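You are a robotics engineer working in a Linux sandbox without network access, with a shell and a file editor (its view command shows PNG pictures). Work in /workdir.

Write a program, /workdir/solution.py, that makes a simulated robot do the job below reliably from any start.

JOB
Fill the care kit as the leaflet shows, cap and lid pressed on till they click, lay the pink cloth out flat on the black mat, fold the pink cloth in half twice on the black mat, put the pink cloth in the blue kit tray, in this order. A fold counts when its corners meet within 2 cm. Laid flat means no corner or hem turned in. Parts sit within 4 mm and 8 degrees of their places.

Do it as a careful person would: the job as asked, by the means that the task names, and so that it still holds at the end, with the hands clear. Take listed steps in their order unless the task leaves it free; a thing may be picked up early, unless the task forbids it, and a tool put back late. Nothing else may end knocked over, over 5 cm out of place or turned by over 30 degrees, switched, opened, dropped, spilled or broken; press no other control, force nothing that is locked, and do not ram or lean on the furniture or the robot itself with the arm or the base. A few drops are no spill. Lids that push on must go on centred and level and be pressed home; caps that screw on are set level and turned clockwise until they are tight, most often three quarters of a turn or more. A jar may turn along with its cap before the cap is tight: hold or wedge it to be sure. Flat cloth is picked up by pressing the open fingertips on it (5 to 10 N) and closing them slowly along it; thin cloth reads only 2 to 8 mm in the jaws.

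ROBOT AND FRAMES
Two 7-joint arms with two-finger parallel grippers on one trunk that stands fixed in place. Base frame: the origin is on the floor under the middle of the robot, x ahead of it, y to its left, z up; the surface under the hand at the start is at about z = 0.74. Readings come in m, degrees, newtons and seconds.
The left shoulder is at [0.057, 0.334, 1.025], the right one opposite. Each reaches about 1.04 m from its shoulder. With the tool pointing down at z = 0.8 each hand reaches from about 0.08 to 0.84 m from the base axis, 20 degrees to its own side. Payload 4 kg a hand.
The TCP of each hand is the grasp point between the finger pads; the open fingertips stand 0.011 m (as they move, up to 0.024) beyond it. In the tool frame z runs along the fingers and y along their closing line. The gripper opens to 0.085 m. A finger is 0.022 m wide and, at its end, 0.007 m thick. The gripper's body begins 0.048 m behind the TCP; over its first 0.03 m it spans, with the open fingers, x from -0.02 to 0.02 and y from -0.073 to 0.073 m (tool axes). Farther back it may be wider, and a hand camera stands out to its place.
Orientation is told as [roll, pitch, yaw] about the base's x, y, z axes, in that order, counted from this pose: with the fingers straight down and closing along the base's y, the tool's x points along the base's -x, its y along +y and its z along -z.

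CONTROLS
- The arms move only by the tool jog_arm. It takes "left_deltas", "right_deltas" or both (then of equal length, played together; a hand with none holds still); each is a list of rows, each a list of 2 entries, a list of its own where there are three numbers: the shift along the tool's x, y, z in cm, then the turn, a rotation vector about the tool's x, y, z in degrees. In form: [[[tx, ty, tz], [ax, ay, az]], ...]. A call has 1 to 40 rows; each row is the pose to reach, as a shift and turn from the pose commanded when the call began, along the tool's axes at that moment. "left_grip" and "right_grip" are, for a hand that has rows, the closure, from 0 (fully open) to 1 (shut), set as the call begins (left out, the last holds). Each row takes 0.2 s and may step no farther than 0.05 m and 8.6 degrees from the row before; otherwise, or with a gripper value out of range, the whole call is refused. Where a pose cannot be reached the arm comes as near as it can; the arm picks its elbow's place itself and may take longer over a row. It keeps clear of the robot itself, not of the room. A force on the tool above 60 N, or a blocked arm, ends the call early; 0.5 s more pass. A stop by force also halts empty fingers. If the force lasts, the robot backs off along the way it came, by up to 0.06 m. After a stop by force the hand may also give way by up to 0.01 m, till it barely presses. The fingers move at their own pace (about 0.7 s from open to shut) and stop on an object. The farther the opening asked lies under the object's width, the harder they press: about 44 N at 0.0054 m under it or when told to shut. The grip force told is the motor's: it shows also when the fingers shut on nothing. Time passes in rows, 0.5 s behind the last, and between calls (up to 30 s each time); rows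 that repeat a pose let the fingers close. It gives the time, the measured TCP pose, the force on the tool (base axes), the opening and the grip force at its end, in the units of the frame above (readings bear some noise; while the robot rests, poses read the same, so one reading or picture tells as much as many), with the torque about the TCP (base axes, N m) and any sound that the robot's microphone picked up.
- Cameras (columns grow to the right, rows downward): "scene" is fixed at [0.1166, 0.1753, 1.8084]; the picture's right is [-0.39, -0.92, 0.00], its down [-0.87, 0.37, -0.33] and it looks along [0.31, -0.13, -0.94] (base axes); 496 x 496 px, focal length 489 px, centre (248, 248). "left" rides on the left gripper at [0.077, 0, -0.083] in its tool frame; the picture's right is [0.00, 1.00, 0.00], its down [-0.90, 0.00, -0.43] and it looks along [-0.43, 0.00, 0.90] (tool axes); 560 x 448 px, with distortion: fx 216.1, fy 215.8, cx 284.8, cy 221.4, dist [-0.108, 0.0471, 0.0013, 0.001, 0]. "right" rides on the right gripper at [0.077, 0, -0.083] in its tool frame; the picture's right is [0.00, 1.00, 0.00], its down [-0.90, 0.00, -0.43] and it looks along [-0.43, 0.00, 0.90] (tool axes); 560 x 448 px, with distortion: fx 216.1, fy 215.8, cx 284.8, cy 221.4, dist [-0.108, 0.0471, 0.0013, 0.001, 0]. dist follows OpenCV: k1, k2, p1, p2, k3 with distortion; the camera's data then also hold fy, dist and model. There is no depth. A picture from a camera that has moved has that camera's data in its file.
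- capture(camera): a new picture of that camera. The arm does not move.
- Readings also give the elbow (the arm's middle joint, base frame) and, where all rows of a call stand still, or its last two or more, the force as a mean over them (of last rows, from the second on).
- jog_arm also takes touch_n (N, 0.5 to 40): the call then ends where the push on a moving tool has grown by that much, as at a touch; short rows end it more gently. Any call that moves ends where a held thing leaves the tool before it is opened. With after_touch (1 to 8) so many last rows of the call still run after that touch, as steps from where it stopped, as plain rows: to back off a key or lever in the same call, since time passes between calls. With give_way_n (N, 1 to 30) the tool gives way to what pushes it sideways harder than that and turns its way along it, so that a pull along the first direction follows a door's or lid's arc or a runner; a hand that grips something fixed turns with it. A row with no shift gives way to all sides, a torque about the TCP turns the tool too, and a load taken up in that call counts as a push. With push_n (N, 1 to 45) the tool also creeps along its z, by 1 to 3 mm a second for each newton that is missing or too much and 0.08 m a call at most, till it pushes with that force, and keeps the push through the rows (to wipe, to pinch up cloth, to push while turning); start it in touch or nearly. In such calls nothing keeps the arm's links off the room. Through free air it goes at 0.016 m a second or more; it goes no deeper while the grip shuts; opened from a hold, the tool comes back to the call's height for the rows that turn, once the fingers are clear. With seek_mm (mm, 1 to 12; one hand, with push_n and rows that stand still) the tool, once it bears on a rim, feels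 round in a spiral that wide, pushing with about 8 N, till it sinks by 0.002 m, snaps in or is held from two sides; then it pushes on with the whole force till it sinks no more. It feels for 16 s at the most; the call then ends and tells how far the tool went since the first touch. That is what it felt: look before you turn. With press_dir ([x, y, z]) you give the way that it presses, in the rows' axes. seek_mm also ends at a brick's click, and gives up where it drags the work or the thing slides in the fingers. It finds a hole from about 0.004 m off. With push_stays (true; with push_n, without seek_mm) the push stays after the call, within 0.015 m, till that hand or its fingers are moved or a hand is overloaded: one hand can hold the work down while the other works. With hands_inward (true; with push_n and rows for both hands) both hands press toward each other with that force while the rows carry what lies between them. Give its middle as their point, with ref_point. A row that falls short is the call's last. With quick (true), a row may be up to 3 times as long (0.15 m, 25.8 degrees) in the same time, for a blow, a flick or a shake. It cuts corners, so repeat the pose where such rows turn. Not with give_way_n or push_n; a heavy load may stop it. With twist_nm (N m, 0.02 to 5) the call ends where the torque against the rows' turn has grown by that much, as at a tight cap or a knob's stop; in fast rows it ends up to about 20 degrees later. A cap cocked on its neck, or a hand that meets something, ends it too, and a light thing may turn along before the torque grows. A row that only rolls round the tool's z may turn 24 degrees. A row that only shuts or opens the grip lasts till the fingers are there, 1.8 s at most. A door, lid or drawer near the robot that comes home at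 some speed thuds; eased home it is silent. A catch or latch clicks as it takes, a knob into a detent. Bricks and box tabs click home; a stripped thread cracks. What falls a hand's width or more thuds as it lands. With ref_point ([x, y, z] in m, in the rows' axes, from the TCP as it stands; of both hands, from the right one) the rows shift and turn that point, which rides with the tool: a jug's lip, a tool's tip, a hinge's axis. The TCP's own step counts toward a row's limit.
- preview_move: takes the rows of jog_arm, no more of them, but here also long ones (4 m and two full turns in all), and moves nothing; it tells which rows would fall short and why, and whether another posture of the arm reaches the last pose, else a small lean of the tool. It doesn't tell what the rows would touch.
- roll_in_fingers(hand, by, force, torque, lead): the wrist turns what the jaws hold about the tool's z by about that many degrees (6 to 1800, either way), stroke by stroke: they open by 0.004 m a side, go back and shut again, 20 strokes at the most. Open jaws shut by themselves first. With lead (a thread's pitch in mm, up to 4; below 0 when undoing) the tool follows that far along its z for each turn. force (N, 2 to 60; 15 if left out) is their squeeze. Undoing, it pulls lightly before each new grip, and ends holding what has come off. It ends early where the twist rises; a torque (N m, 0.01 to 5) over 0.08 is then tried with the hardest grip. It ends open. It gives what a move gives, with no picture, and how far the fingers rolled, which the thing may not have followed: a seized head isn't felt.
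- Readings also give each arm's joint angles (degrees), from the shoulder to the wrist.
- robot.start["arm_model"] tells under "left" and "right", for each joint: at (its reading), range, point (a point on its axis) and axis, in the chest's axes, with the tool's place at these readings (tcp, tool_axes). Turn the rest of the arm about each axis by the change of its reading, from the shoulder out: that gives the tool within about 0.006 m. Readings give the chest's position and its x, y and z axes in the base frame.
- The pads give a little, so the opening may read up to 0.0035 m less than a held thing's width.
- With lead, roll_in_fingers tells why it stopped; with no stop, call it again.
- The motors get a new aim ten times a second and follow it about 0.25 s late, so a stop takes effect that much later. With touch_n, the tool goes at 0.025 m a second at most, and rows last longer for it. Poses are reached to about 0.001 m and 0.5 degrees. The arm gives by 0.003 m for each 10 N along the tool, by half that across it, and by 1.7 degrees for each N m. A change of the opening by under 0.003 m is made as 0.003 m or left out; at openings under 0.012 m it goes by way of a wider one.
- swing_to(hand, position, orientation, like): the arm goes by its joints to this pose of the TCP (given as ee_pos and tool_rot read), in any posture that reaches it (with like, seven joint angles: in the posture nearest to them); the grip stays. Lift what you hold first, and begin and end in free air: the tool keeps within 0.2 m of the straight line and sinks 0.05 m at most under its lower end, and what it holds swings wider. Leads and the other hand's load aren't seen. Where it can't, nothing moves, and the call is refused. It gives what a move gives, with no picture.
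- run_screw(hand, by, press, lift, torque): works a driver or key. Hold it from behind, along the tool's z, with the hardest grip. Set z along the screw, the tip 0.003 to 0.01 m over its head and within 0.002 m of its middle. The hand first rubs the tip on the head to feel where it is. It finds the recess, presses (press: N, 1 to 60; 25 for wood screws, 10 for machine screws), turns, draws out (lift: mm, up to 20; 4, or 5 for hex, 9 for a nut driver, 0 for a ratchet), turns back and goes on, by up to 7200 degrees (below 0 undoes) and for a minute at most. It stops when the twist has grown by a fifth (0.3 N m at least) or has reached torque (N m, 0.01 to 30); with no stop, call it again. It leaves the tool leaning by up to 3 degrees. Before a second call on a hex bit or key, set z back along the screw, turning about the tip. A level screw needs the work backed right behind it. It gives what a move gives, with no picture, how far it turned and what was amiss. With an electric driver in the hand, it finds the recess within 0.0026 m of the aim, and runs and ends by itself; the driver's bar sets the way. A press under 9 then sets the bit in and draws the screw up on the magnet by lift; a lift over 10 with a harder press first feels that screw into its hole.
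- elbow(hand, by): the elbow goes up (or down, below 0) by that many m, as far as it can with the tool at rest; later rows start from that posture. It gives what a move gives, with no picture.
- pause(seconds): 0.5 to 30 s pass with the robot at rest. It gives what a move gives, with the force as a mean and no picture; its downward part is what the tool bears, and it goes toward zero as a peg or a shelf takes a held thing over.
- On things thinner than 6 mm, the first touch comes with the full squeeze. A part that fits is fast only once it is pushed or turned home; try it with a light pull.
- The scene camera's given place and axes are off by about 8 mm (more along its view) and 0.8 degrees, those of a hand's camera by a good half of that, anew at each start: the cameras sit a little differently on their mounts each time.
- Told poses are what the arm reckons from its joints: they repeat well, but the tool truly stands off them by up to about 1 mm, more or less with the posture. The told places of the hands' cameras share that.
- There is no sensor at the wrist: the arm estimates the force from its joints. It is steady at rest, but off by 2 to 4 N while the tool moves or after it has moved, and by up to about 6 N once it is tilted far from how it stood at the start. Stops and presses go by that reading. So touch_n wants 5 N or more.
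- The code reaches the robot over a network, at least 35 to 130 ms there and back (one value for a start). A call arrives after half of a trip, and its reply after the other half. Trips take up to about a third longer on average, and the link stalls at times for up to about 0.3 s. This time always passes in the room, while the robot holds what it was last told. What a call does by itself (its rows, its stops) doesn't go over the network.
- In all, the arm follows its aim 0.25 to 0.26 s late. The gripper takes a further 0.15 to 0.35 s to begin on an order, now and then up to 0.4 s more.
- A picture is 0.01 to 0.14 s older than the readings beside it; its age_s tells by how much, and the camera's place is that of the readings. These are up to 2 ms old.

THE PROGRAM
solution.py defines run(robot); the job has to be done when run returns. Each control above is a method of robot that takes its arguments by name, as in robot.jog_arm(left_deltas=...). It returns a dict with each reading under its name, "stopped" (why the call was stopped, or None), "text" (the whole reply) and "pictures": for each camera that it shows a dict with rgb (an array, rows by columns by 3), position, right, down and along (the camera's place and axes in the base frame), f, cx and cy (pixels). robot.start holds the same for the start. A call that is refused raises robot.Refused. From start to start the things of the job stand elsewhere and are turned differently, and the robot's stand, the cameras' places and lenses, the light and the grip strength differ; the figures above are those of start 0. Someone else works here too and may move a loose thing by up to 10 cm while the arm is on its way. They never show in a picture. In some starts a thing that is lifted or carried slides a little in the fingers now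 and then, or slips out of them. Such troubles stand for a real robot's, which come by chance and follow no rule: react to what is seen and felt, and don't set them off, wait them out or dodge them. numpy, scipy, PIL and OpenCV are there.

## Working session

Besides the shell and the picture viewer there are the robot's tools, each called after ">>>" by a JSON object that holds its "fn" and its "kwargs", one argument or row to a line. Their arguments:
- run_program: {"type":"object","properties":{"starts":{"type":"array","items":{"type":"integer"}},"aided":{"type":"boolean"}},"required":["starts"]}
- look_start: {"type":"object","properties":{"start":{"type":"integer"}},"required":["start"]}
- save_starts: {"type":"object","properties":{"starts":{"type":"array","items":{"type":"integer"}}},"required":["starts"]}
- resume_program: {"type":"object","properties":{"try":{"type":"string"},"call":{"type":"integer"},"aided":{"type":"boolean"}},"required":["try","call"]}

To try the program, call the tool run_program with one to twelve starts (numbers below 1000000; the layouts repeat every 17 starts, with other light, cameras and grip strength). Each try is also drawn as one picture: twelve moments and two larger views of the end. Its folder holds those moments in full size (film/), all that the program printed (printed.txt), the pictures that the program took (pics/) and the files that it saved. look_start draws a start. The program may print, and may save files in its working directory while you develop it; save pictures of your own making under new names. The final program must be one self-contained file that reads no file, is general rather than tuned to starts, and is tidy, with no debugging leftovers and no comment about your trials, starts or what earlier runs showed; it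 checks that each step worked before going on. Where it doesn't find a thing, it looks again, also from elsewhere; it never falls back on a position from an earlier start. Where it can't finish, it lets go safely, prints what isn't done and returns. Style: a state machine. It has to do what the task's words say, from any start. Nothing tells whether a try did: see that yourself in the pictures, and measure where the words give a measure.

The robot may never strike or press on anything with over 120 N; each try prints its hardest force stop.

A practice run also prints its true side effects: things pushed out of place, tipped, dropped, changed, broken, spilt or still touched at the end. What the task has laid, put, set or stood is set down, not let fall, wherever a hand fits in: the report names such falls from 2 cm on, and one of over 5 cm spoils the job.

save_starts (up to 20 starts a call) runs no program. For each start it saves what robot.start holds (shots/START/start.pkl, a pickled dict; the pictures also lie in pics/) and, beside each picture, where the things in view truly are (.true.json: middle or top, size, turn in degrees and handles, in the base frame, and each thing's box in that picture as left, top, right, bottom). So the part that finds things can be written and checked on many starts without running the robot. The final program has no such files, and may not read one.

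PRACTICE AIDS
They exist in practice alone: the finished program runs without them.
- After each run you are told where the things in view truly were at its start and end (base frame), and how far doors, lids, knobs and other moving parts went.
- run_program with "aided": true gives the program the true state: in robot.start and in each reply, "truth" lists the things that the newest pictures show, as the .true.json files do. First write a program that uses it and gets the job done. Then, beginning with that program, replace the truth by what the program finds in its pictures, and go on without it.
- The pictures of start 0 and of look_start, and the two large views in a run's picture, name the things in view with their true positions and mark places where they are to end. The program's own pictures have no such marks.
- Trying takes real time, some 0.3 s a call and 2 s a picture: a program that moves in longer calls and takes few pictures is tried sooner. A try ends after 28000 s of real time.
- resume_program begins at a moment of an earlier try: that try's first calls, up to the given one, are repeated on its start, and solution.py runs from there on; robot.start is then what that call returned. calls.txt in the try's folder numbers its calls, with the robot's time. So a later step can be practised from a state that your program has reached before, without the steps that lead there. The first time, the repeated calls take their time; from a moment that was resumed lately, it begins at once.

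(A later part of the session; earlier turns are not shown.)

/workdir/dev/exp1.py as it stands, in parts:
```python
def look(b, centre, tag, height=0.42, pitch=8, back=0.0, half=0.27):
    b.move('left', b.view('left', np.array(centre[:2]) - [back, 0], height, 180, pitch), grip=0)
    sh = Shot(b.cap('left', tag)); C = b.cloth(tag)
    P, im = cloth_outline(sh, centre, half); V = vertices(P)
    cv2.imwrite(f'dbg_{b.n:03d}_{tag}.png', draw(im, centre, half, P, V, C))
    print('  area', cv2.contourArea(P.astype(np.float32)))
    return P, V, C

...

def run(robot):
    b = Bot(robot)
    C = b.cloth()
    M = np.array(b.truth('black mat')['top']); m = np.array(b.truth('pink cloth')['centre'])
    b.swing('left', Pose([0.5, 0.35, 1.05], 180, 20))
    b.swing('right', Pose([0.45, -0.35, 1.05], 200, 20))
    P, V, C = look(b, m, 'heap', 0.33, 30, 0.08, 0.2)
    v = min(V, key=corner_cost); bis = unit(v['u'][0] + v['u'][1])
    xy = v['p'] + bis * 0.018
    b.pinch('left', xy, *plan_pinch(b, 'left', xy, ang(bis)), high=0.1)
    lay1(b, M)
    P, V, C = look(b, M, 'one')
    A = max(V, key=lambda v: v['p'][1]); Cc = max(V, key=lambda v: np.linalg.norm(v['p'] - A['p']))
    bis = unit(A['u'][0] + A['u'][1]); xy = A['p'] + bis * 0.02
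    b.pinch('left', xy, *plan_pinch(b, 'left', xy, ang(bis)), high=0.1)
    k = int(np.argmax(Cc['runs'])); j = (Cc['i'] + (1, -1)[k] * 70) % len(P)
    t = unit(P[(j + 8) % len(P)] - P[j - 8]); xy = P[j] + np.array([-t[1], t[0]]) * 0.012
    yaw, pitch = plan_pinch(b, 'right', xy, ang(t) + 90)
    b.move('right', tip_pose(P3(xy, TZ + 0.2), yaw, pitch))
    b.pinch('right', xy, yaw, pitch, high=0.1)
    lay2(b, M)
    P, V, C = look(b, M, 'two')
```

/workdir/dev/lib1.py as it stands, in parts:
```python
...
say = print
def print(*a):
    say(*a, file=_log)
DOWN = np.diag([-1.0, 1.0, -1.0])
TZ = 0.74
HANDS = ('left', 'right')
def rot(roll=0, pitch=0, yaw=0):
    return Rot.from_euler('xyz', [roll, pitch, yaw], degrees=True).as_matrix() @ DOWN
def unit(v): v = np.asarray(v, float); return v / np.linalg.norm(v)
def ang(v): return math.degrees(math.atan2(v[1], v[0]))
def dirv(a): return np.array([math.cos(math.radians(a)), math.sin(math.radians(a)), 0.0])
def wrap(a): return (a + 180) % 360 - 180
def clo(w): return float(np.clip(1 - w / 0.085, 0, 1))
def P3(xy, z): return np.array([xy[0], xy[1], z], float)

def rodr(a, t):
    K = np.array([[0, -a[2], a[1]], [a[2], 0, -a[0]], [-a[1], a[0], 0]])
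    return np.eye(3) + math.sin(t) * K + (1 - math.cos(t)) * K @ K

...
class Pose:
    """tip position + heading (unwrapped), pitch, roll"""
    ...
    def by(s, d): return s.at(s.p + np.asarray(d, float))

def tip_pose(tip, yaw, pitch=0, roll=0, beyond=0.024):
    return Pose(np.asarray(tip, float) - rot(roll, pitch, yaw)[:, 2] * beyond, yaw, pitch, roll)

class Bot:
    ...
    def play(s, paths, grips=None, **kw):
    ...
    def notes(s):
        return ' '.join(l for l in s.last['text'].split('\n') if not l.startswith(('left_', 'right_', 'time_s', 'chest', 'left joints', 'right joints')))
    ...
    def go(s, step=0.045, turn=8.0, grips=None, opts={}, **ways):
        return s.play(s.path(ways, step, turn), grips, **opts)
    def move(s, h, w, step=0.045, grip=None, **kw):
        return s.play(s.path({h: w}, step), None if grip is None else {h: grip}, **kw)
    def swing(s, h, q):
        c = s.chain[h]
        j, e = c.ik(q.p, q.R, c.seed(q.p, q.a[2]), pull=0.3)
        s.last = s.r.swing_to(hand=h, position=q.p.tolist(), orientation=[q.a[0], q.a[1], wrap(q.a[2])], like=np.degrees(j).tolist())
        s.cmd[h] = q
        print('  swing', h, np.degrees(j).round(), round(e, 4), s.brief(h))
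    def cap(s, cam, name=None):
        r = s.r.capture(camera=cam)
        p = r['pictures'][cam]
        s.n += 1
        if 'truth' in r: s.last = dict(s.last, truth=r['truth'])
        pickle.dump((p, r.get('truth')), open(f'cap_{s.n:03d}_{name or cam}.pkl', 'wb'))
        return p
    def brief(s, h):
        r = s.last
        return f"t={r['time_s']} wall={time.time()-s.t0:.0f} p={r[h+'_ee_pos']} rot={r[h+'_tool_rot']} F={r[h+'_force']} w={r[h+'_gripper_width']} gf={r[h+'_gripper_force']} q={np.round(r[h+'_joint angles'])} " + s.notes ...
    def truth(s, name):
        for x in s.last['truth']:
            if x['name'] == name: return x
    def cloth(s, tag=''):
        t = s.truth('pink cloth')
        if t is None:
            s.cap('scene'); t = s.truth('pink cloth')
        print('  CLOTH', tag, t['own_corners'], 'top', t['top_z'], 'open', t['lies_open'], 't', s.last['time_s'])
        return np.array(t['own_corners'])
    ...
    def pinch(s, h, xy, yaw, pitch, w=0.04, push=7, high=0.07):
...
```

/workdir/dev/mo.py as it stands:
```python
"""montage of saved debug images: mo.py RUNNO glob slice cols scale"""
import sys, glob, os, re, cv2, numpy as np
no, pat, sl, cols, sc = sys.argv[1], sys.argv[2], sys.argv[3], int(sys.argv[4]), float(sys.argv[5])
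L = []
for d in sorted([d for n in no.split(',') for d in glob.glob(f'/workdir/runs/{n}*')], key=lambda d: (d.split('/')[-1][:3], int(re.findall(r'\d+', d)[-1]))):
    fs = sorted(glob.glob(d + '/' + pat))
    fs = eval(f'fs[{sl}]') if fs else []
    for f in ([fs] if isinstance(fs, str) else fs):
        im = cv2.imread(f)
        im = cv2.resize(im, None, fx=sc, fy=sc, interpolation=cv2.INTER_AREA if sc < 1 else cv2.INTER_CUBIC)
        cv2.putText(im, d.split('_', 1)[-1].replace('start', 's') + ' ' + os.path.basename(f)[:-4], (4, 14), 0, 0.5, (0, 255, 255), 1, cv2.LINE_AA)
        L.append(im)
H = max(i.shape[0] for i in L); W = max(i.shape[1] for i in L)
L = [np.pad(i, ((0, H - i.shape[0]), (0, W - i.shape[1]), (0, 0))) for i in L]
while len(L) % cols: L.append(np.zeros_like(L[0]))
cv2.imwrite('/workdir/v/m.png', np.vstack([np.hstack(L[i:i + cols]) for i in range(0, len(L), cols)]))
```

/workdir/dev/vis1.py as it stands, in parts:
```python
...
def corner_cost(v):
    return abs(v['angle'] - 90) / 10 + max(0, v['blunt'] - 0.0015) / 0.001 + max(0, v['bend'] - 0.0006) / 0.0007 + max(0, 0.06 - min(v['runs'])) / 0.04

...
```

View /workdir/v/m.png

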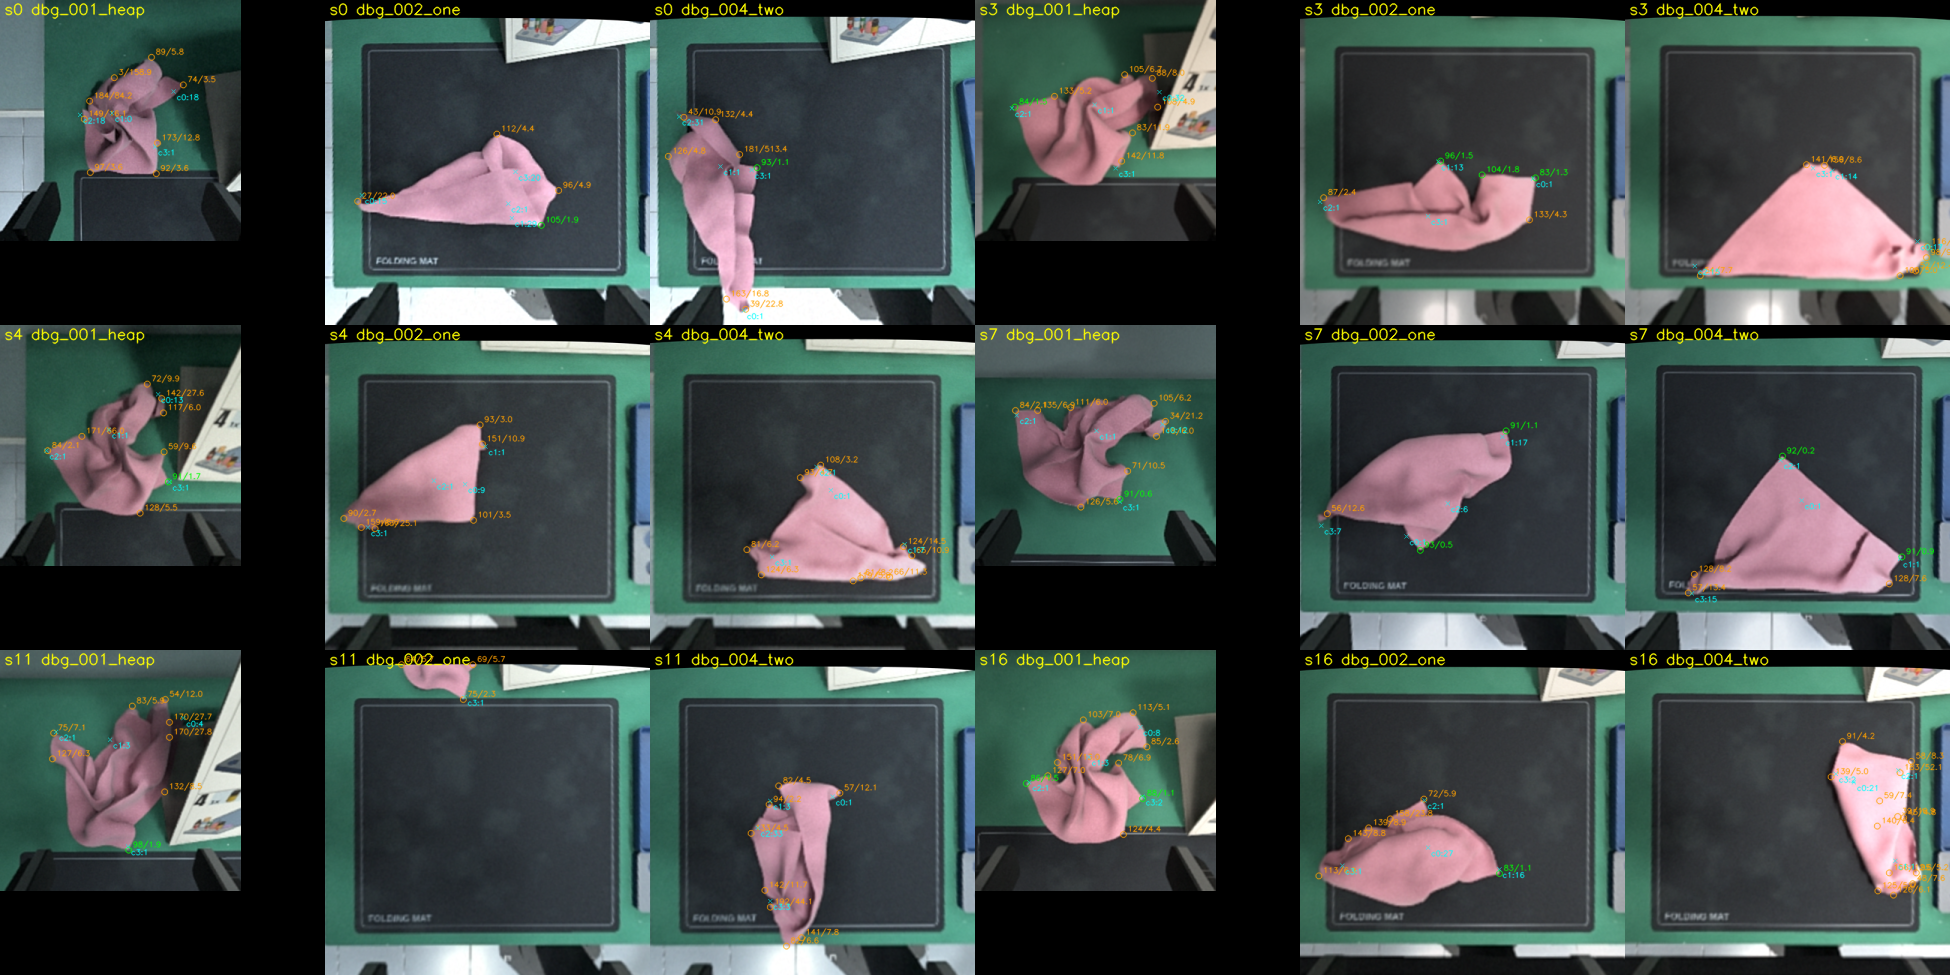

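```bash
cd /workdir; for s in 11 16; do echo == $s; grep -n -B2 -m1 'stops so far\|60 N' runs/006_start$s/log.txt | cut -c1-260; done; echo; grep -e touch -e shut -e CLOTH runs/006_start0/log.txt | cut -c1-200; grep -h -e shut runs/006_start{3,4,7,11,16}/log.txt | cut -c1-130
```

```text
== 11
15-  shut t=49.5 wall=74 p=[0.771, 0.4036, 0.7657] rot=[0.7, 3.4, -122.4] F=[2.2, 0.1, 7.3] w=0.0021 gf=35.4 q=[ -3.  71.   9.  35.  -7.  72. -50.] 
16-   !! right hand out of reach, approached as far as the arm can: row 18 (row 18: the arm would meet the other arm; short by 0.012 m and 1.0 degrees)
17:  touch t=58.0 wall=100 p=[0.7375, 0.3697, 0.8836] rot=[0.2, 64.0, -133.0] F=[-1.3, -0.8, -2.8] w=0.058 gf=0.0 q=[44. 74. -5. 38. 14.  4. -9.] stops so far: 1, the hardest at 60 N stopped in row 3 (right hand): the force on the tool 
== 16
21-t=80.8 wall=195 p=[0.5449, 0.1745, 1.0907] rot=[0.0, 25.1, 130.0] F=[-1.3, 0.2, 3.5] w=0.0024 gf=5.5 q=[-21.  17. -39.  87.  -4.  58.  37.] 
22-t=80.8 wall=195 p=[0.5352, -0.0482, 1.083] rot=[0.5, 45.2, -172.4] F=[-1.1, 0.9, -1.8] w=0.0032 gf=14.6 q=[ 55.  11.  13. 105.  44.  34. -67.] 
23:t=83.5 wall=205 p=[0.5451, 0.2166, 1.0912] rot=[0.0, 25.1, 130.0] F=[-0.6, -0.4, 3.0] w=0.0007 gf=0.2 q=[-27.  16. -38.  88.  -7.  60.  44.] stops so far: 1, the hardest at 60 N stopped in row 11 (left hand): the force on the tool 

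  CLOTH  [[0.812, 0.325, 0.758], [0.776, 0.428, 0.74], [0.773, 0.481, 0.758], [0.72, 0.356, 0.741]] top 0.808 open 0.22 t 0.0
  CLOTH heap [[0.812, 0.325, 0.758], [0.776, 0.428, 0.74], [0.773, 0.481, 0.758], [0.72, 0.356, 0.741]] top 0.808 open 0.22 t 15.7
  touch t=20.4 wall=20 p=[0.8152, 0.3336, 0.7638] rot=[0.0, 20.8, 120.7] F=[-2.2, 1.2, 2.1] w=0.0399 gf=0.2 q=[-13.  76. -23.  32.   4.  66.  67.] stopped in row 5 (left hand): the force on the tool c
  shut t=24.0 wall=30 p=[0.8163, 0.3345, 0.7653] rot=[-0.2, 20.9, 120.6] F=[-3.7, 1.7, 6.6] w=0.0013 gf=44.3 q=[-13.  76. -23.  32.   4.  66.  67.] 
  CLOTH up [[0.479, 0.171, 1.174], [0.519, 0.149, 0.908], [0.442, 0.238, 0.783], [0.541, 0.181, 0.915]] top 1.177 open 0.13 t 30.8
  CLOTH down [[0.424, 0.489, 0.759], [0.39, 0.239, 0.771], [0.413, 0.245, 0.741], [0.465, 0.232, 0.761]] top 0.773 open 0.33 t 36.0
  CLOTH one [[0.427, 0.489, 0.755], [0.389, 0.239, 0.769], [0.413, 0.245, 0.741], [0.466, 0.233, 0.76]] top 0.771 open 0.33 t 42.4
  touch t=46.7 wall=87 p=[0.4093, 0.4777, 0.7621] rot=[-0.2, -0.3, -113.0] F=[-1.4, -0.1, -0.2] w=0.0399 gf=0.0 q=[-17.  37.   8. 119. -12.  24. -32.] stopped in row 3 (left hand): the force on the to
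  shut t=50.7 wall=96 p=[0.4114, 0.4795, 0.7637] rot=[0.1, 0.2, -112.9] F=[0.2, 3.1, 7.2] w=0.002 gf=43.6 q=[-17.  37.   8. 119. -12.  24. -32.] 
  touch t=59.5 wall=121 p=[0.3873, 0.1974, 0.765] rot=[0.1, 0.0, -167.9] F=[-1.0, 0.6, 2.9] w=0.0403 gf=0.1 q=[ 50.  60. -19.  64.  20.  59. -58.] stopped in row 4 (right hand): the force on the tool 
  shut t=63.0 wall=141 p=[0.3867, 0.1994, 0.7665] rot=[-0.5, 0.3, -167.8] F=[-0.4, 2.5, 6.6] w=0.0003 gf=40.9 q=[ 50.  60. -19.  65.  20.  58. -58.] 
  CLOTH up2 [[0.581, 0.422, 1.053], [0.544, 0.358, 0.813], [0.486, 0.449, 0.741], [0.6, 0.361, 0.814]] top 1.053 open 0.1 t 66.5
  CLOTH taut [[0.618, 0.477, 1.11], [0.552, 0.418, 0.863], [0.594, 0.51, 0.745], [0.632, 0.428, 0.865]] top 1.11 open 0.11 t 72.8
  CLOTH down2 [[0.347, 0.477, 0.782], [0.475, 0.433, 0.741], [0.555, 0.498, 0.77], [0.469, 0.381, 0.741]] top 0.791 open 0.27 t 79.0
  CLOTH two [[0.235, 0.394, 0.741], [0.475, 0.433, 0.741], [0.558, 0.502, 0.771], [0.469, 0.381, 0.741]] top 0.79 open 0.32 t 88.9
  shut t=28.1 wall=43 p=[0.8821, 0.4672, 0.7674] rot=[0.6, 24.6, -157.4] F=[1.1, -0.7, 7.5] w=0.0025 gf=7.5 q=[ -6.  75.   8.  32.
  shut t=57.1 wall=112 p=[0.5119, 0.495, 0.7653] rot=[0.1, 0.3, -125.7] F=[-0.9, 0.8, 8.1] w=0.0025 gf=8.1 q=[-19.  44.   2. 100. 
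  shut t=73.5 wall=166 p=[0.5457, 0.2286, 0.766] rot=[-0.1, 12.2, 179.8] F=[2.9, -0.5, 6.9] w=0.0025 gf=3.8 q=[ 51.  72.  -7.  36.
  shut t=27.8 wall=53 p=[0.6698, 0.2241, 0.7663] rot=[0.0, -0.1, -109.4] F=[-1.7, -3.3, 6.9] w=0.0044 gf=4.2 q=[ 16.  58.  14.  66
  shut t=55.8 wall=152 p=[0.3849, 0.4009, 0.7655] rot=[0.0, 0.2, 105.0] F=[-1.7, -1.8, 6.9] w=0.0027 gf=10.1 q=[-19.  34.  -9. 128
  shut t=72.1 wall=212 p=[0.5039, 0.2495, 0.7681] rot=[-0.1, 6.7, -150.7] F=[1.8, 0.7, 7.1] w=0.0065 gf=13.3 q=[ 50.  71. -12.  36
  shut t=27.9 wall=53 p=[0.7852, 0.3162, 0.7656] rot=[-0.1, 6.6, -142.8] F=[0.3, 2.5, 7.1] w=0.0021 gf=5.2 q=[  6.  71.  10.  36. 
  shut t=53.1 wall=115 p=[0.4489, 0.4905, 0.7686] rot=[0.3, 0.2, 128.3] F=[-1.0, 1.2, 7.7] w=0.0061 gf=36.7 q=[-31.  40. -12. 111.
  shut t=66.6 wall=160 p=[0.5118, 0.2172, 0.7651] rot=[-0.2, 3.5, -125.3] F=[-1.1, 1.7, 6.9] w=0.0021 gf=36.9 q=[ 44.  71. -22.  3
  shut t=24.1 wall=37 p=[0.7427, 0.3258, 0.7652] rot=[0.3, 0.6, -154.3] F=[-1.0, 1.1, 8.1] w=0.0 gf=27.9 q=[  2.  67.   7.  45.  -
  shut t=49.5 wall=74 p=[0.771, 0.4036, 0.7657] rot=[0.7, 3.4, -122.4] F=[2.2, 0.1, 7.3] w=0.0021 gf=35.4 q=[ -3.  71.   9.  35.  
  shut t=65.7 wall=126 p=[0.7339, 0.3735, 0.8763] rot=[0.3, 64.3, -131.4] F=[-4.0, -5.1, -0.3] w=0.0432 gf=34.7 q=[43. 76. -9. 38.
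  shut t=28.9 wall=39 p=[0.6724, 0.0376, 0.7657] rot=[0.0, 0.1, 81.9] F=[-0.5, 0.7, 7.2] w=0.0018 gf=31.2 q=[ 17.  70. -28.  44.  
  shut t=58.9 wall=123 p=[0.3333, 0.3013, 0.7641] rot=[0.0, 0.0, 113.9] F=[-1.1, 0.1, 5.7] w=0.0024 gf=5.3 q=[ -3.  32. -12. 138. 
  shut t=75.3 wall=176 p=[0.3292, 0.0886, 0.7657] rot=[-0.3, -0.1, -173.9] F=[-1.9, -0.9, 8.4] w=0.0032 gf=14.0 q=[ 53.  46.  -7. 
```

```bash
cd /workdir && sed -i 's/^def run(robot):/def run_exp1(robot):/' dev/exp1.py && cat > dev/exp2.py <<'EOF'

def run(robot):
    b = Bot(robot)
    M = np.array([0.582, 0.28, 0.74])
    C = b.cloth('start')
    ap = (C[1] + C[3]) / 2
    # slide the top layer with shut fingers
    q = tip_pose(P3(ap + [-0.07, 0.0, 0], TZ + 0.004), 180, 0)
    b.move('left', [q.by([0, 0, 0.05]), q], grip=1)
    b.play({'left': [q] * 3}, push_n=3); print(b.brief('left'))
    q = b.cmd['left']
    b.move('left', q.by([-0.03, 0.03, 0]), step=0.005, push_n=3); print(b.brief('left'))
    b.move('left', b.cmd['left'].by([0, 0, 0.05])); b.cloth('slid')
    P, V, C = look(b, M, 'slid')
    ap = (C[1] + C[3]) / 2
    b.pinch('left', ap[:2] + [-0.04, 0], 180, 0, push=3)
    b.play({'left': [b.cmd['left']] * 3}, {'left': 1.0}); print(b.brief('left'))
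    b.move('left', b.cmd['left'].by([-0.02, 0, 0.08])); b.cloth('lifted'); print(b.brief('left'))
    b.cap('left')
    b.move('left', b.cmd['left'].by([0.02, 0, -0.085]), step=0.015); b.cloth('down')
    b.play({'left': [b.cmd['left']] * 3}, {'left': 0.45})
    b.move('left', b.cmd['left'].by([0, 0, 0.05]))
    P, V, C = look(b, M, 'pinched')
    say(open('log.txt').read())
EOF
cat dev/lib1.py dev/vis1.py dev/exp1.py dev/exp2.py > solution.py
```

```text
(no output)
```

>>> {"fn": "resume_program", "kwargs": {
  "try": "runs/006_start3",
  "call": 38,
  "aided": true
}}

```text
start 3: the program ran to its end; ended at 123 s after 19 calls; force stops 0; side effects: none; picture: runs/007_start3/film.png
truly, at the start (base frame, m): blue mist bottle middle [0.835, -0.209, 0.784], turned 68.0 degrees; red dust blower middle [0.511, -0.242, 0.784], turned 96.0 degrees; silver polish tin middle [0.466, -0.376, 0.755], turned 104.0 degrees; brown dropper bottle middle [0.673, -0.3, 0.774], turned -28.0 degrees; green swab tube middle [0.73, -0.399, 0.773], turned 77.0 degrees; yellow port brush middle [0.748, -0.28, 0.77], turned -160.0 degrees; orange pump cap middle [0.724, -0.223, 0.754], turned -98.0 degrees; purple tin lid middle [0.425, -0.245, 0.745], turned 171.0 degrees; pink cloth middle [0.874, 0.356, 0.759], its own corners [[0.921, 0.249, 0.772], [0.9, 0.357, 0.741], [0.894, 0.495, 0.741], [0.794, 0.322, 0.741]], 32% lying open; black mat top [0.582, 0.28, 0.74], turned -90.0 degrees; kit case top [0.622, -0.06, 0.744], turned -90.0 degrees; blue kit tray middle [0.575, -0.06, 0.752], turned -90.0 degrees; pocketed middle frame middle [0.597, -0.475, 0.756], turned -90.0 degrees; wide parts rest middle [0.597, -0.525, 0.746], turned -90.0 degrees
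truly, at the end (base frame, m): blue mist bottle middle [0.835, -0.209, 0.784], turned 68.0 degrees; red dust blower middle [0.511, -0.242, 0.784], turned 96.0 degrees; silver polish tin middle [0.466, -0.376, 0.755], turned 104.0 degrees; brown dropper bottle middle [0.673, -0.3, 0.774], turned -28.0 degrees; green swab tube middle [0.73, -0.399, 0.773], turned 77.0 degrees; yellow port brush middle [0.748, -0.28, 0.77], turned -160.0 degrees; orange pump cap middle [0.724, -0.223, 0.754], turned -98.0 degrees; purple tin lid middle [0.425, -0.245, 0.745], turned 171.0 degrees; pink cloth middle [0.455, 0.235, 0.744], its own corners [[0.453, 0.064, 0.752], [0.545, 0.232, 0.746], [0.408, 0.434, 0.756], [0.572, 0.237, 0.741]], 51% lying open; black mat top [0.582, 0.28, 0.74], turned -90.0 degrees; kit case top [0.622, -0.06, 0.744], turned -90.0 degrees; pocketed middle frame middle [0.597, -0.475, 0.756], turned -90.0 degrees; wide parts rest middle [0.597, -0.525, 0.746], turned -90.0 degrees; copper backed screen middle [0.597, -0.575, 0.754], turned -90.0 degrees; blue kit tray middle [0.575, -0.06, 0.752], turned -90.0 degrees; black loudspeaker middle [0.555, -0.661, 0.756], turned -90.0 degrees
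  CLOTH start [[0.45, 0.063, 0.757], [0.568, 0.205, 0.754], [0.409, 0.434, 0.755], [0.572, 0.237, 0.741]] top 0.762 open 0.51 t 96.0
t=99.3 wall=6 p=[0.4994, 0.2223, 0.7652] rot=[-0.2, -0.1, 179.9] F=[0.3, 2.3, 2.8] w=0.0 gf=32.6 q=[  7.  43. -10. 105.  13.  34. -25.] 
t=101.7 wall=14 p=[0.4691, 0.2524, 0.7654] rot=[-0.2, 0.0, 179.8] F=[-0.5, -0.8, 3.2] w=0.0 gf=32.8 q=[  4.  40. -10. 112.  14.  29. -23.] 
  CLOTH slid [[0.453, 0.064, 0.752], [0.541, 0.237, 0.746], [0.408, 0.434, 0.756], [0.572, 0.237, 0.741]] top 0.763 open 0.51 t 102.6
  CLOTH slid [[0.453, 0.064, 0.752], [0.541, 0.237, 0.746], [0.408, 0.434, 0.756], [0.572, 0.237, 0.741]] top 0.763 open 0.51 t 104.6
  area 0.04296648238078565
  touch t=108.3 wall=24 p=[0.5168, 0.237, 0.7643] rot=[0.0, -0.2, -180.0] F=[-0.7, -0.1, 1.1] w=0.04 gf=0.3 q=[  4.  44. -10. 102.  12.  36. -22.] stopped in row 4 (left hand): the force on the tool changed by as much as was asked; the c
  push t=109.4 wall=27 p=[0.5166, 0.237, 0.764] rot=[-0.1, -0.1, -180.0] F=[0.8, -0.9, 4.7] w=0.0405 gf=0.9 q=[  5.  44. -10. 102.  12.  36. -22.] 
  shut t=112.8 wall=36 p=[0.5161, 0.2376, 0.7656] rot=[0.0, 0.0, -179.9] F=[0.3, -1.5, 2.7] w=0.0 gf=33.0 q=[  4.  44. -10. 102.  12.  36. -22.] 
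t=114.7 wall=39 p=[0.516, 0.2373, 0.7736] rot=[0.0, 0.0, -179.9] F=[-1.8, -1.0, -1.3] w=0.0 gf=33.3 q=[  4.  43. -11. 102.  12.  37. -22.] 
  CLOTH lifted [[0.453, 0.064, 0.752], [0.544, 0.231, 0.746], [0.408, 0.434, 0.756], [0.572, 0.237, 0.741]] top 0.762 open 0.51 t 115.6
t=115.6 wall=40 p=[0.4965, 0.2372, 0.8547] rot=[0.0, 0.2, -179.8] F=[-0.9, 0.4, -1.4] w=0.0 gf=32.9 q=[  3.  32. -13. 102.  10.  46. -21.] 
  CLOTH down [[0.453, 0.064, 0.752], [0.544, 0.231, 0.746], [0.408, 0.434, 0.756], [0.572, 0.237, 0.741]] top 0.762 open 0.51 t 117.5
  CLOTH pinched [[0.453, 0.064, 0.752], [0.545, 0.232, 0.746], [0.408, 0.434, 0.756], [0.572, 0.237, 0.741]] top 0.762 open 0.51 t 122.7
  area 0.04301595065221575
```

```bash
cd /workdir; python3 dev/mo.py 007 'dbg*' : 3 1.2
```

```text
(no output)
```

View /workdir/v/m.png

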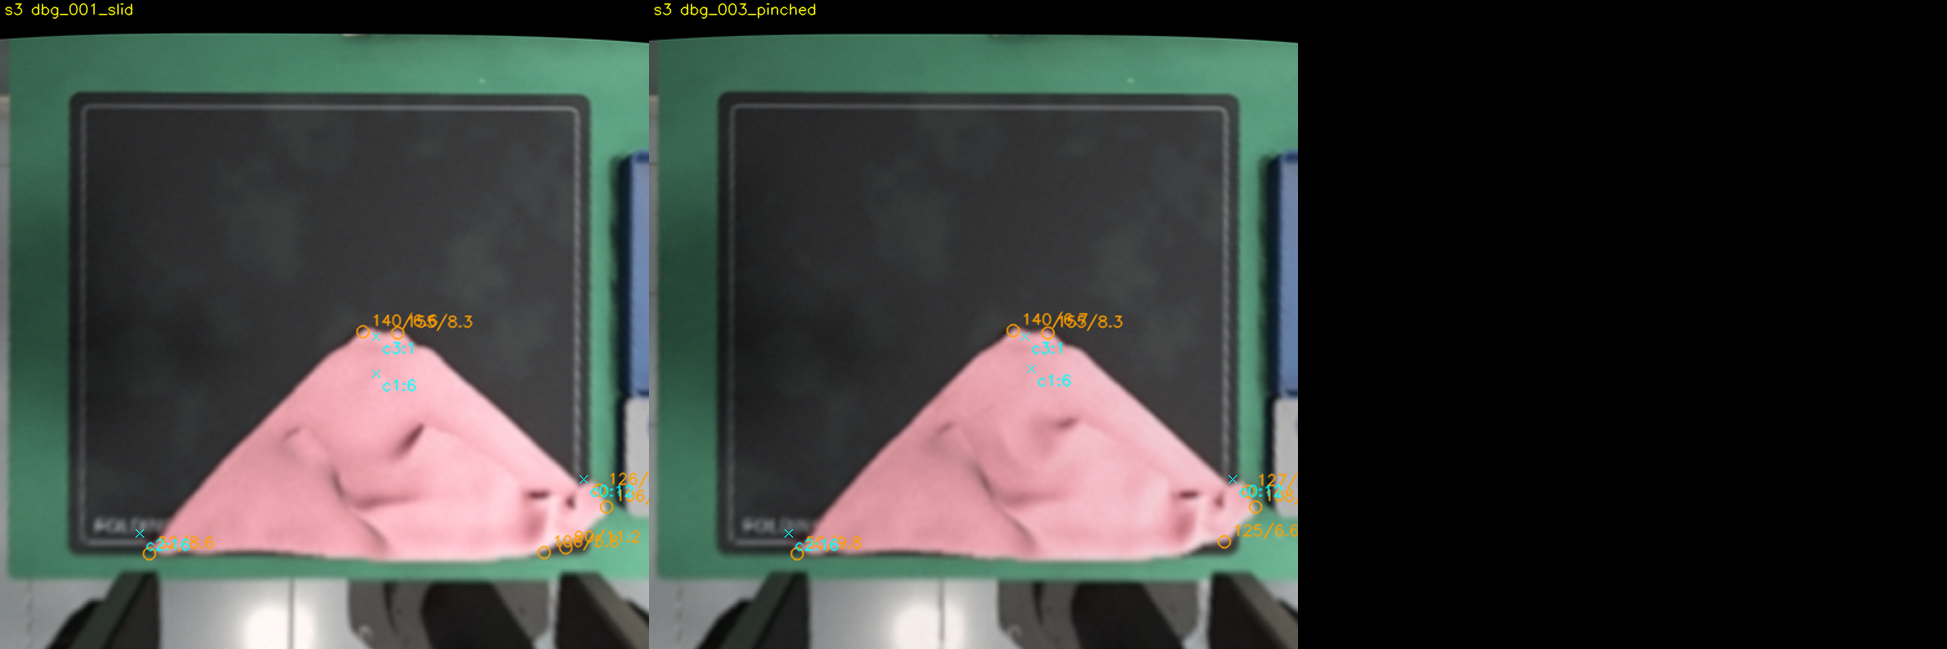

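```bash
cd /workdir
cat > dev/exp3.py <<'EOF'

SIDE = 0.28
def wrist_ok(b, h, q, lo=0.28, hi=0.712):
    return lo < np.linalg.norm(q.p - q.R[:, 2] * 0.31 - b.chain[h].shoulder) < hi

def reach(b, h, tip, yaw, pitch=0):
    """in the air: lean along the arm as little as needed"""
    az = b.az(h, tip); axis = dirv(az - 90)
    for t in sorted(range(-45, 66, 2), key=abs):
        R = rodr(axis, math.radians(t)) @ rot(0, pitch, yaw)
        a = Rot.from_matrix(R @ DOWN).as_euler('xyz', degrees=True)
        q = tip_pose(tip, yaw + wrap(a[2] - yaw), a[1], a[0])
        if wrist_ok(b, h, q): return q
    return q

def plan_pinch(b, h, xy, along, pitch0=0):
    az = b.az(h, xy); y0 = az + 180 + (along - az + 90) % 180 - 90
    best = None
    for dy in range(-90, 91, 5):
        for p in range(-24, 46, 3):
            c = abs(dy) / 1.5 + abs(p - pitch0)
            if best and c >= best[0] or abs(y0 + dy - az - 180) > 115: continue
            if all(wrist_ok(b, h, tip_pose(P3(xy, TZ + dz), y0 + dy, p)) for dz in (0, 0.07)): best = (c, y0 + dy, p)
    return best and best[1:]

def tipof(q): return q.p + q.R[:, 2] * 0.024

def pinch(b, h, xy, yaw, pitch, w=0.04, push=7):
    q = tip_pose(P3(xy, TZ + 0.011 * abs(math.sin(math.radians(pitch)))), yaw, pitch)
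    b.move(h, [reach(b, h, P3(xy, TZ + 0.16), yaw, pitch), q.by([0, 0, 0.06]), q.by([0, 0, 0.006])], grip=clo(w))
    b.move(h, q.by([0, 0, -0.012]), step=0.004, touch_n=5)
    d = (q.R.T @ [0, 0, -1.0]).tolist()
    b.play({h: [b.cmd[h]] * 2}, push_n=push, press_dir=d)
    b.play({h: [b.cmd[h]] * 4}, {h: 1.0}, push_n=push, press_dir=d); print('  shut', h, b.brief(h))
    b.move(h, b.cmd[h].by([0, 0, 0.008]), grip=1.0); print('  lift', h, b.brief(h))
    return b.last[h + '_gripper_width'] > 0.0008

def release(b, hands, back):
    Q = {h: b.cmd[h] for h in hands}
    b.play({h: [Q[h]] * 2 for h in hands}, {h: 0.5 for h in hands})
    b.go(**{h: [Q[h].by([0, 0, 0.03]), reach(b, h, tipof(Q[h]) + [0, 0, 0.2], Q[h].a[2], Q[h].a[1])] for h in hands})
    if 'right' in hands: b.move('right', Pose([0.45, -0.35, 1.05], 200, 20))

def lay1(b, M):
    q = b.cmd['left']; t = tipof(q)
    R = lambda dx, dy, z: reach(b, 'left', P3(M + [dx, dy, 0], TZ + z), 180, 10)
    b.move('left', [q.by([0, 0, 0.04]), reach(b, 'left', P3([min(t[0], 0.75), t[1]], TZ + 0.33), 180, 20), R(0, -0.17, 0.43)], step=0.04)
    b.last = b.r.pause(seconds=1.0); b.cloth('up')
    b.move('left', [R(0, -0.16, 0.40), R(-0.02, 0.03, 0.2), R(-0.04, 0.22, 0.012)], step=0.03); b.cloth('down')
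    release(b, ['left'], None)

def lay2(b, M, centroid):
    L, R = b.cmd['left'], b.cmd['right']
    tl, tr = tipof(L), tipof(R)
    d = np.linalg.norm(tl - tr); turn = wrap(90 - ang(tl - tr)); mid = (tl + tr) / 2
    n = 1 if dirv(ang(tl - tr) - 90)[:2] @ (mid[:2] - centroid) > 0 else -1
    yl, yr = np.clip(L.a[2] + turn, 110, 250), np.clip(R.a[2] + turn, 130, 290)
    print('  lay2 d', d, 'turn', turn, 'n', n, yl, yr)
    def pair(x, z, d, y=0.0): return dict(left=reach(b, 'left', P3(M + [x, y + d / 2, 0], TZ + z), yl), right=reach(b, 'right', P3(M + [x, y - d / 2, 0], TZ + z), yr))
    x0, x1 = (-0.23, 0.12) if n > 0 else (0.13, -0.17)
    top = pair(x0, 0.33, d)
    b.go(left=[L.by([0, 0, 0.04]), top['left']], right=[R.by([0, 0, 0.04]), top['right']], step=0.035); b.cloth('up2')
    L = b.cmd['left']
    b.move('left', L.by([0, 0.41 - d, 0]), step=0.005, touch_n=5); print(b.brief('left'), b.notes()); print(b.brief('right')); b.cloth('taut')
    d = np.linalg.norm(tipof(b.cmd['left']) - tipof(b.cmd['right'])); print('  taut at', d)
    d -= 0.008
    depth = 0.29 if d < 0.33 else 0.25
    W = [pair(x0, 0.33, d), pair(x0, depth, d), pair(x0 + n * 0.14, depth - 0.12, d), pair(x1 - n * 0.03, 0.02, d), pair(x1, 0.008, d)]
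    b.go(**{h: [w[h] for w in W] for h in HANDS}, step=0.025); b.cloth('down2')
    release(b, HANDS, None)
    return d

def corner_hold(v, depth=0.02):
    bis = unit(v['u'][0] + v['u'][1])
    return v['p'] + bis * depth, ang(bis)

def flatten(b, M, rounds=6):
    for k in range(rounds):
        P, V, C = look(b, M, f'r{k}', 0.42, 8, 0.0, 0.27)
        area = cv2.contourArea(P.astype(np.float32)); cen = P.mean(0)
        good = [v for v in V if corner_cost(v) < 2.2]
        if area > 0.07 and len(good) == 4: print('FLAT', k); return P, V
        tips = [v for v in V if v['angle'] < 115]
        pairs = []
        for a in tips:
            for c in tips:
                d = a['p'] - c['p']; n = np.linalg.norm(d)
                if n < 0.16 or abs(wrap(ang(d) - 90)) > 70: continue
                cost = sum(min(corner_cost(v), 5 if v['angle'] < 70 else 7) for v in (a, c))
                cost += 3 if n > 0.31 else abs(n - 0.27) / 0.1
                pairs.append((cost, a, c, n))
        pairs.sort(key=lambda p: p[0])
        done = False
        for cost, a, c, n in pairs[:3]:
            if cost > 11: break
            ha, hc = corner_hold(a), corner_hold(c)
            if n > 0.31:
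                v = min((a, c), key=corner_cost); j = int(np.argmax(v['runs'])); u = v['u'][j]; w = v['u'][1 - j]
                hh = (v['p'] + u * 0.075 + unit(w - u * (w @ u)) * 0.012, ang(u) + 90)
                if v is a: ha = hh
                else: hc = hh
            pa, pc = plan_pinch(b, 'left', *ha), plan_pinch(b, 'right', *hc)
            if not pa or not pc: continue
            print('TWO', cost, n, ha, hc, pa, pc)
            okl = pinch(b, 'left', ha[0], *pa); okr = pinch(b, 'right', hc[0], *pc)
            if okl and okr: lay2(b, M, cen)
            else: print('MISSED', okl, okr); release(b, HANDS, None)
            done = True; break
        if not done:
            v = min(V, key=lambda v: min(corner_cost(v), 6) - np.linalg.norm(v['p'] - cen) / 0.05)
            h = corner_hold(v); print('ONE', h)
            if pinch(b, 'left', h[0], *plan_pinch(b, 'left', *h)): lay1(b, M)
            else: print('MISSED'); release(b, ['left'], None)
    look(b, M, 'last')

def run(robot):
    b = Bot(robot)
    C = b.cloth()
    M = np.array(b.truth('black mat')['top']); m = np.array(b.truth('pink cloth')['centre'])
    b.swing('left', Pose([0.5, 0.35, 1.05], 180, 20))
    b.swing('right', Pose([0.45, -0.35, 1.05], 200, 20))
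    P, V, C = look(b, m, 'heap', 0.33, 30, 0.08, 0.2)
    v = min(V, key=corner_cost); h = corner_hold(v)
    pinch(b, 'left', h[0], *plan_pinch(b, 'left', *h))
    lay1(b, M)
    flatten(b, M, 5)
EOF
cat dev/lib1.py dev/vis1.py dev/exp1.py dev/exp3.py > solution.py
```

```text
(no output)
```

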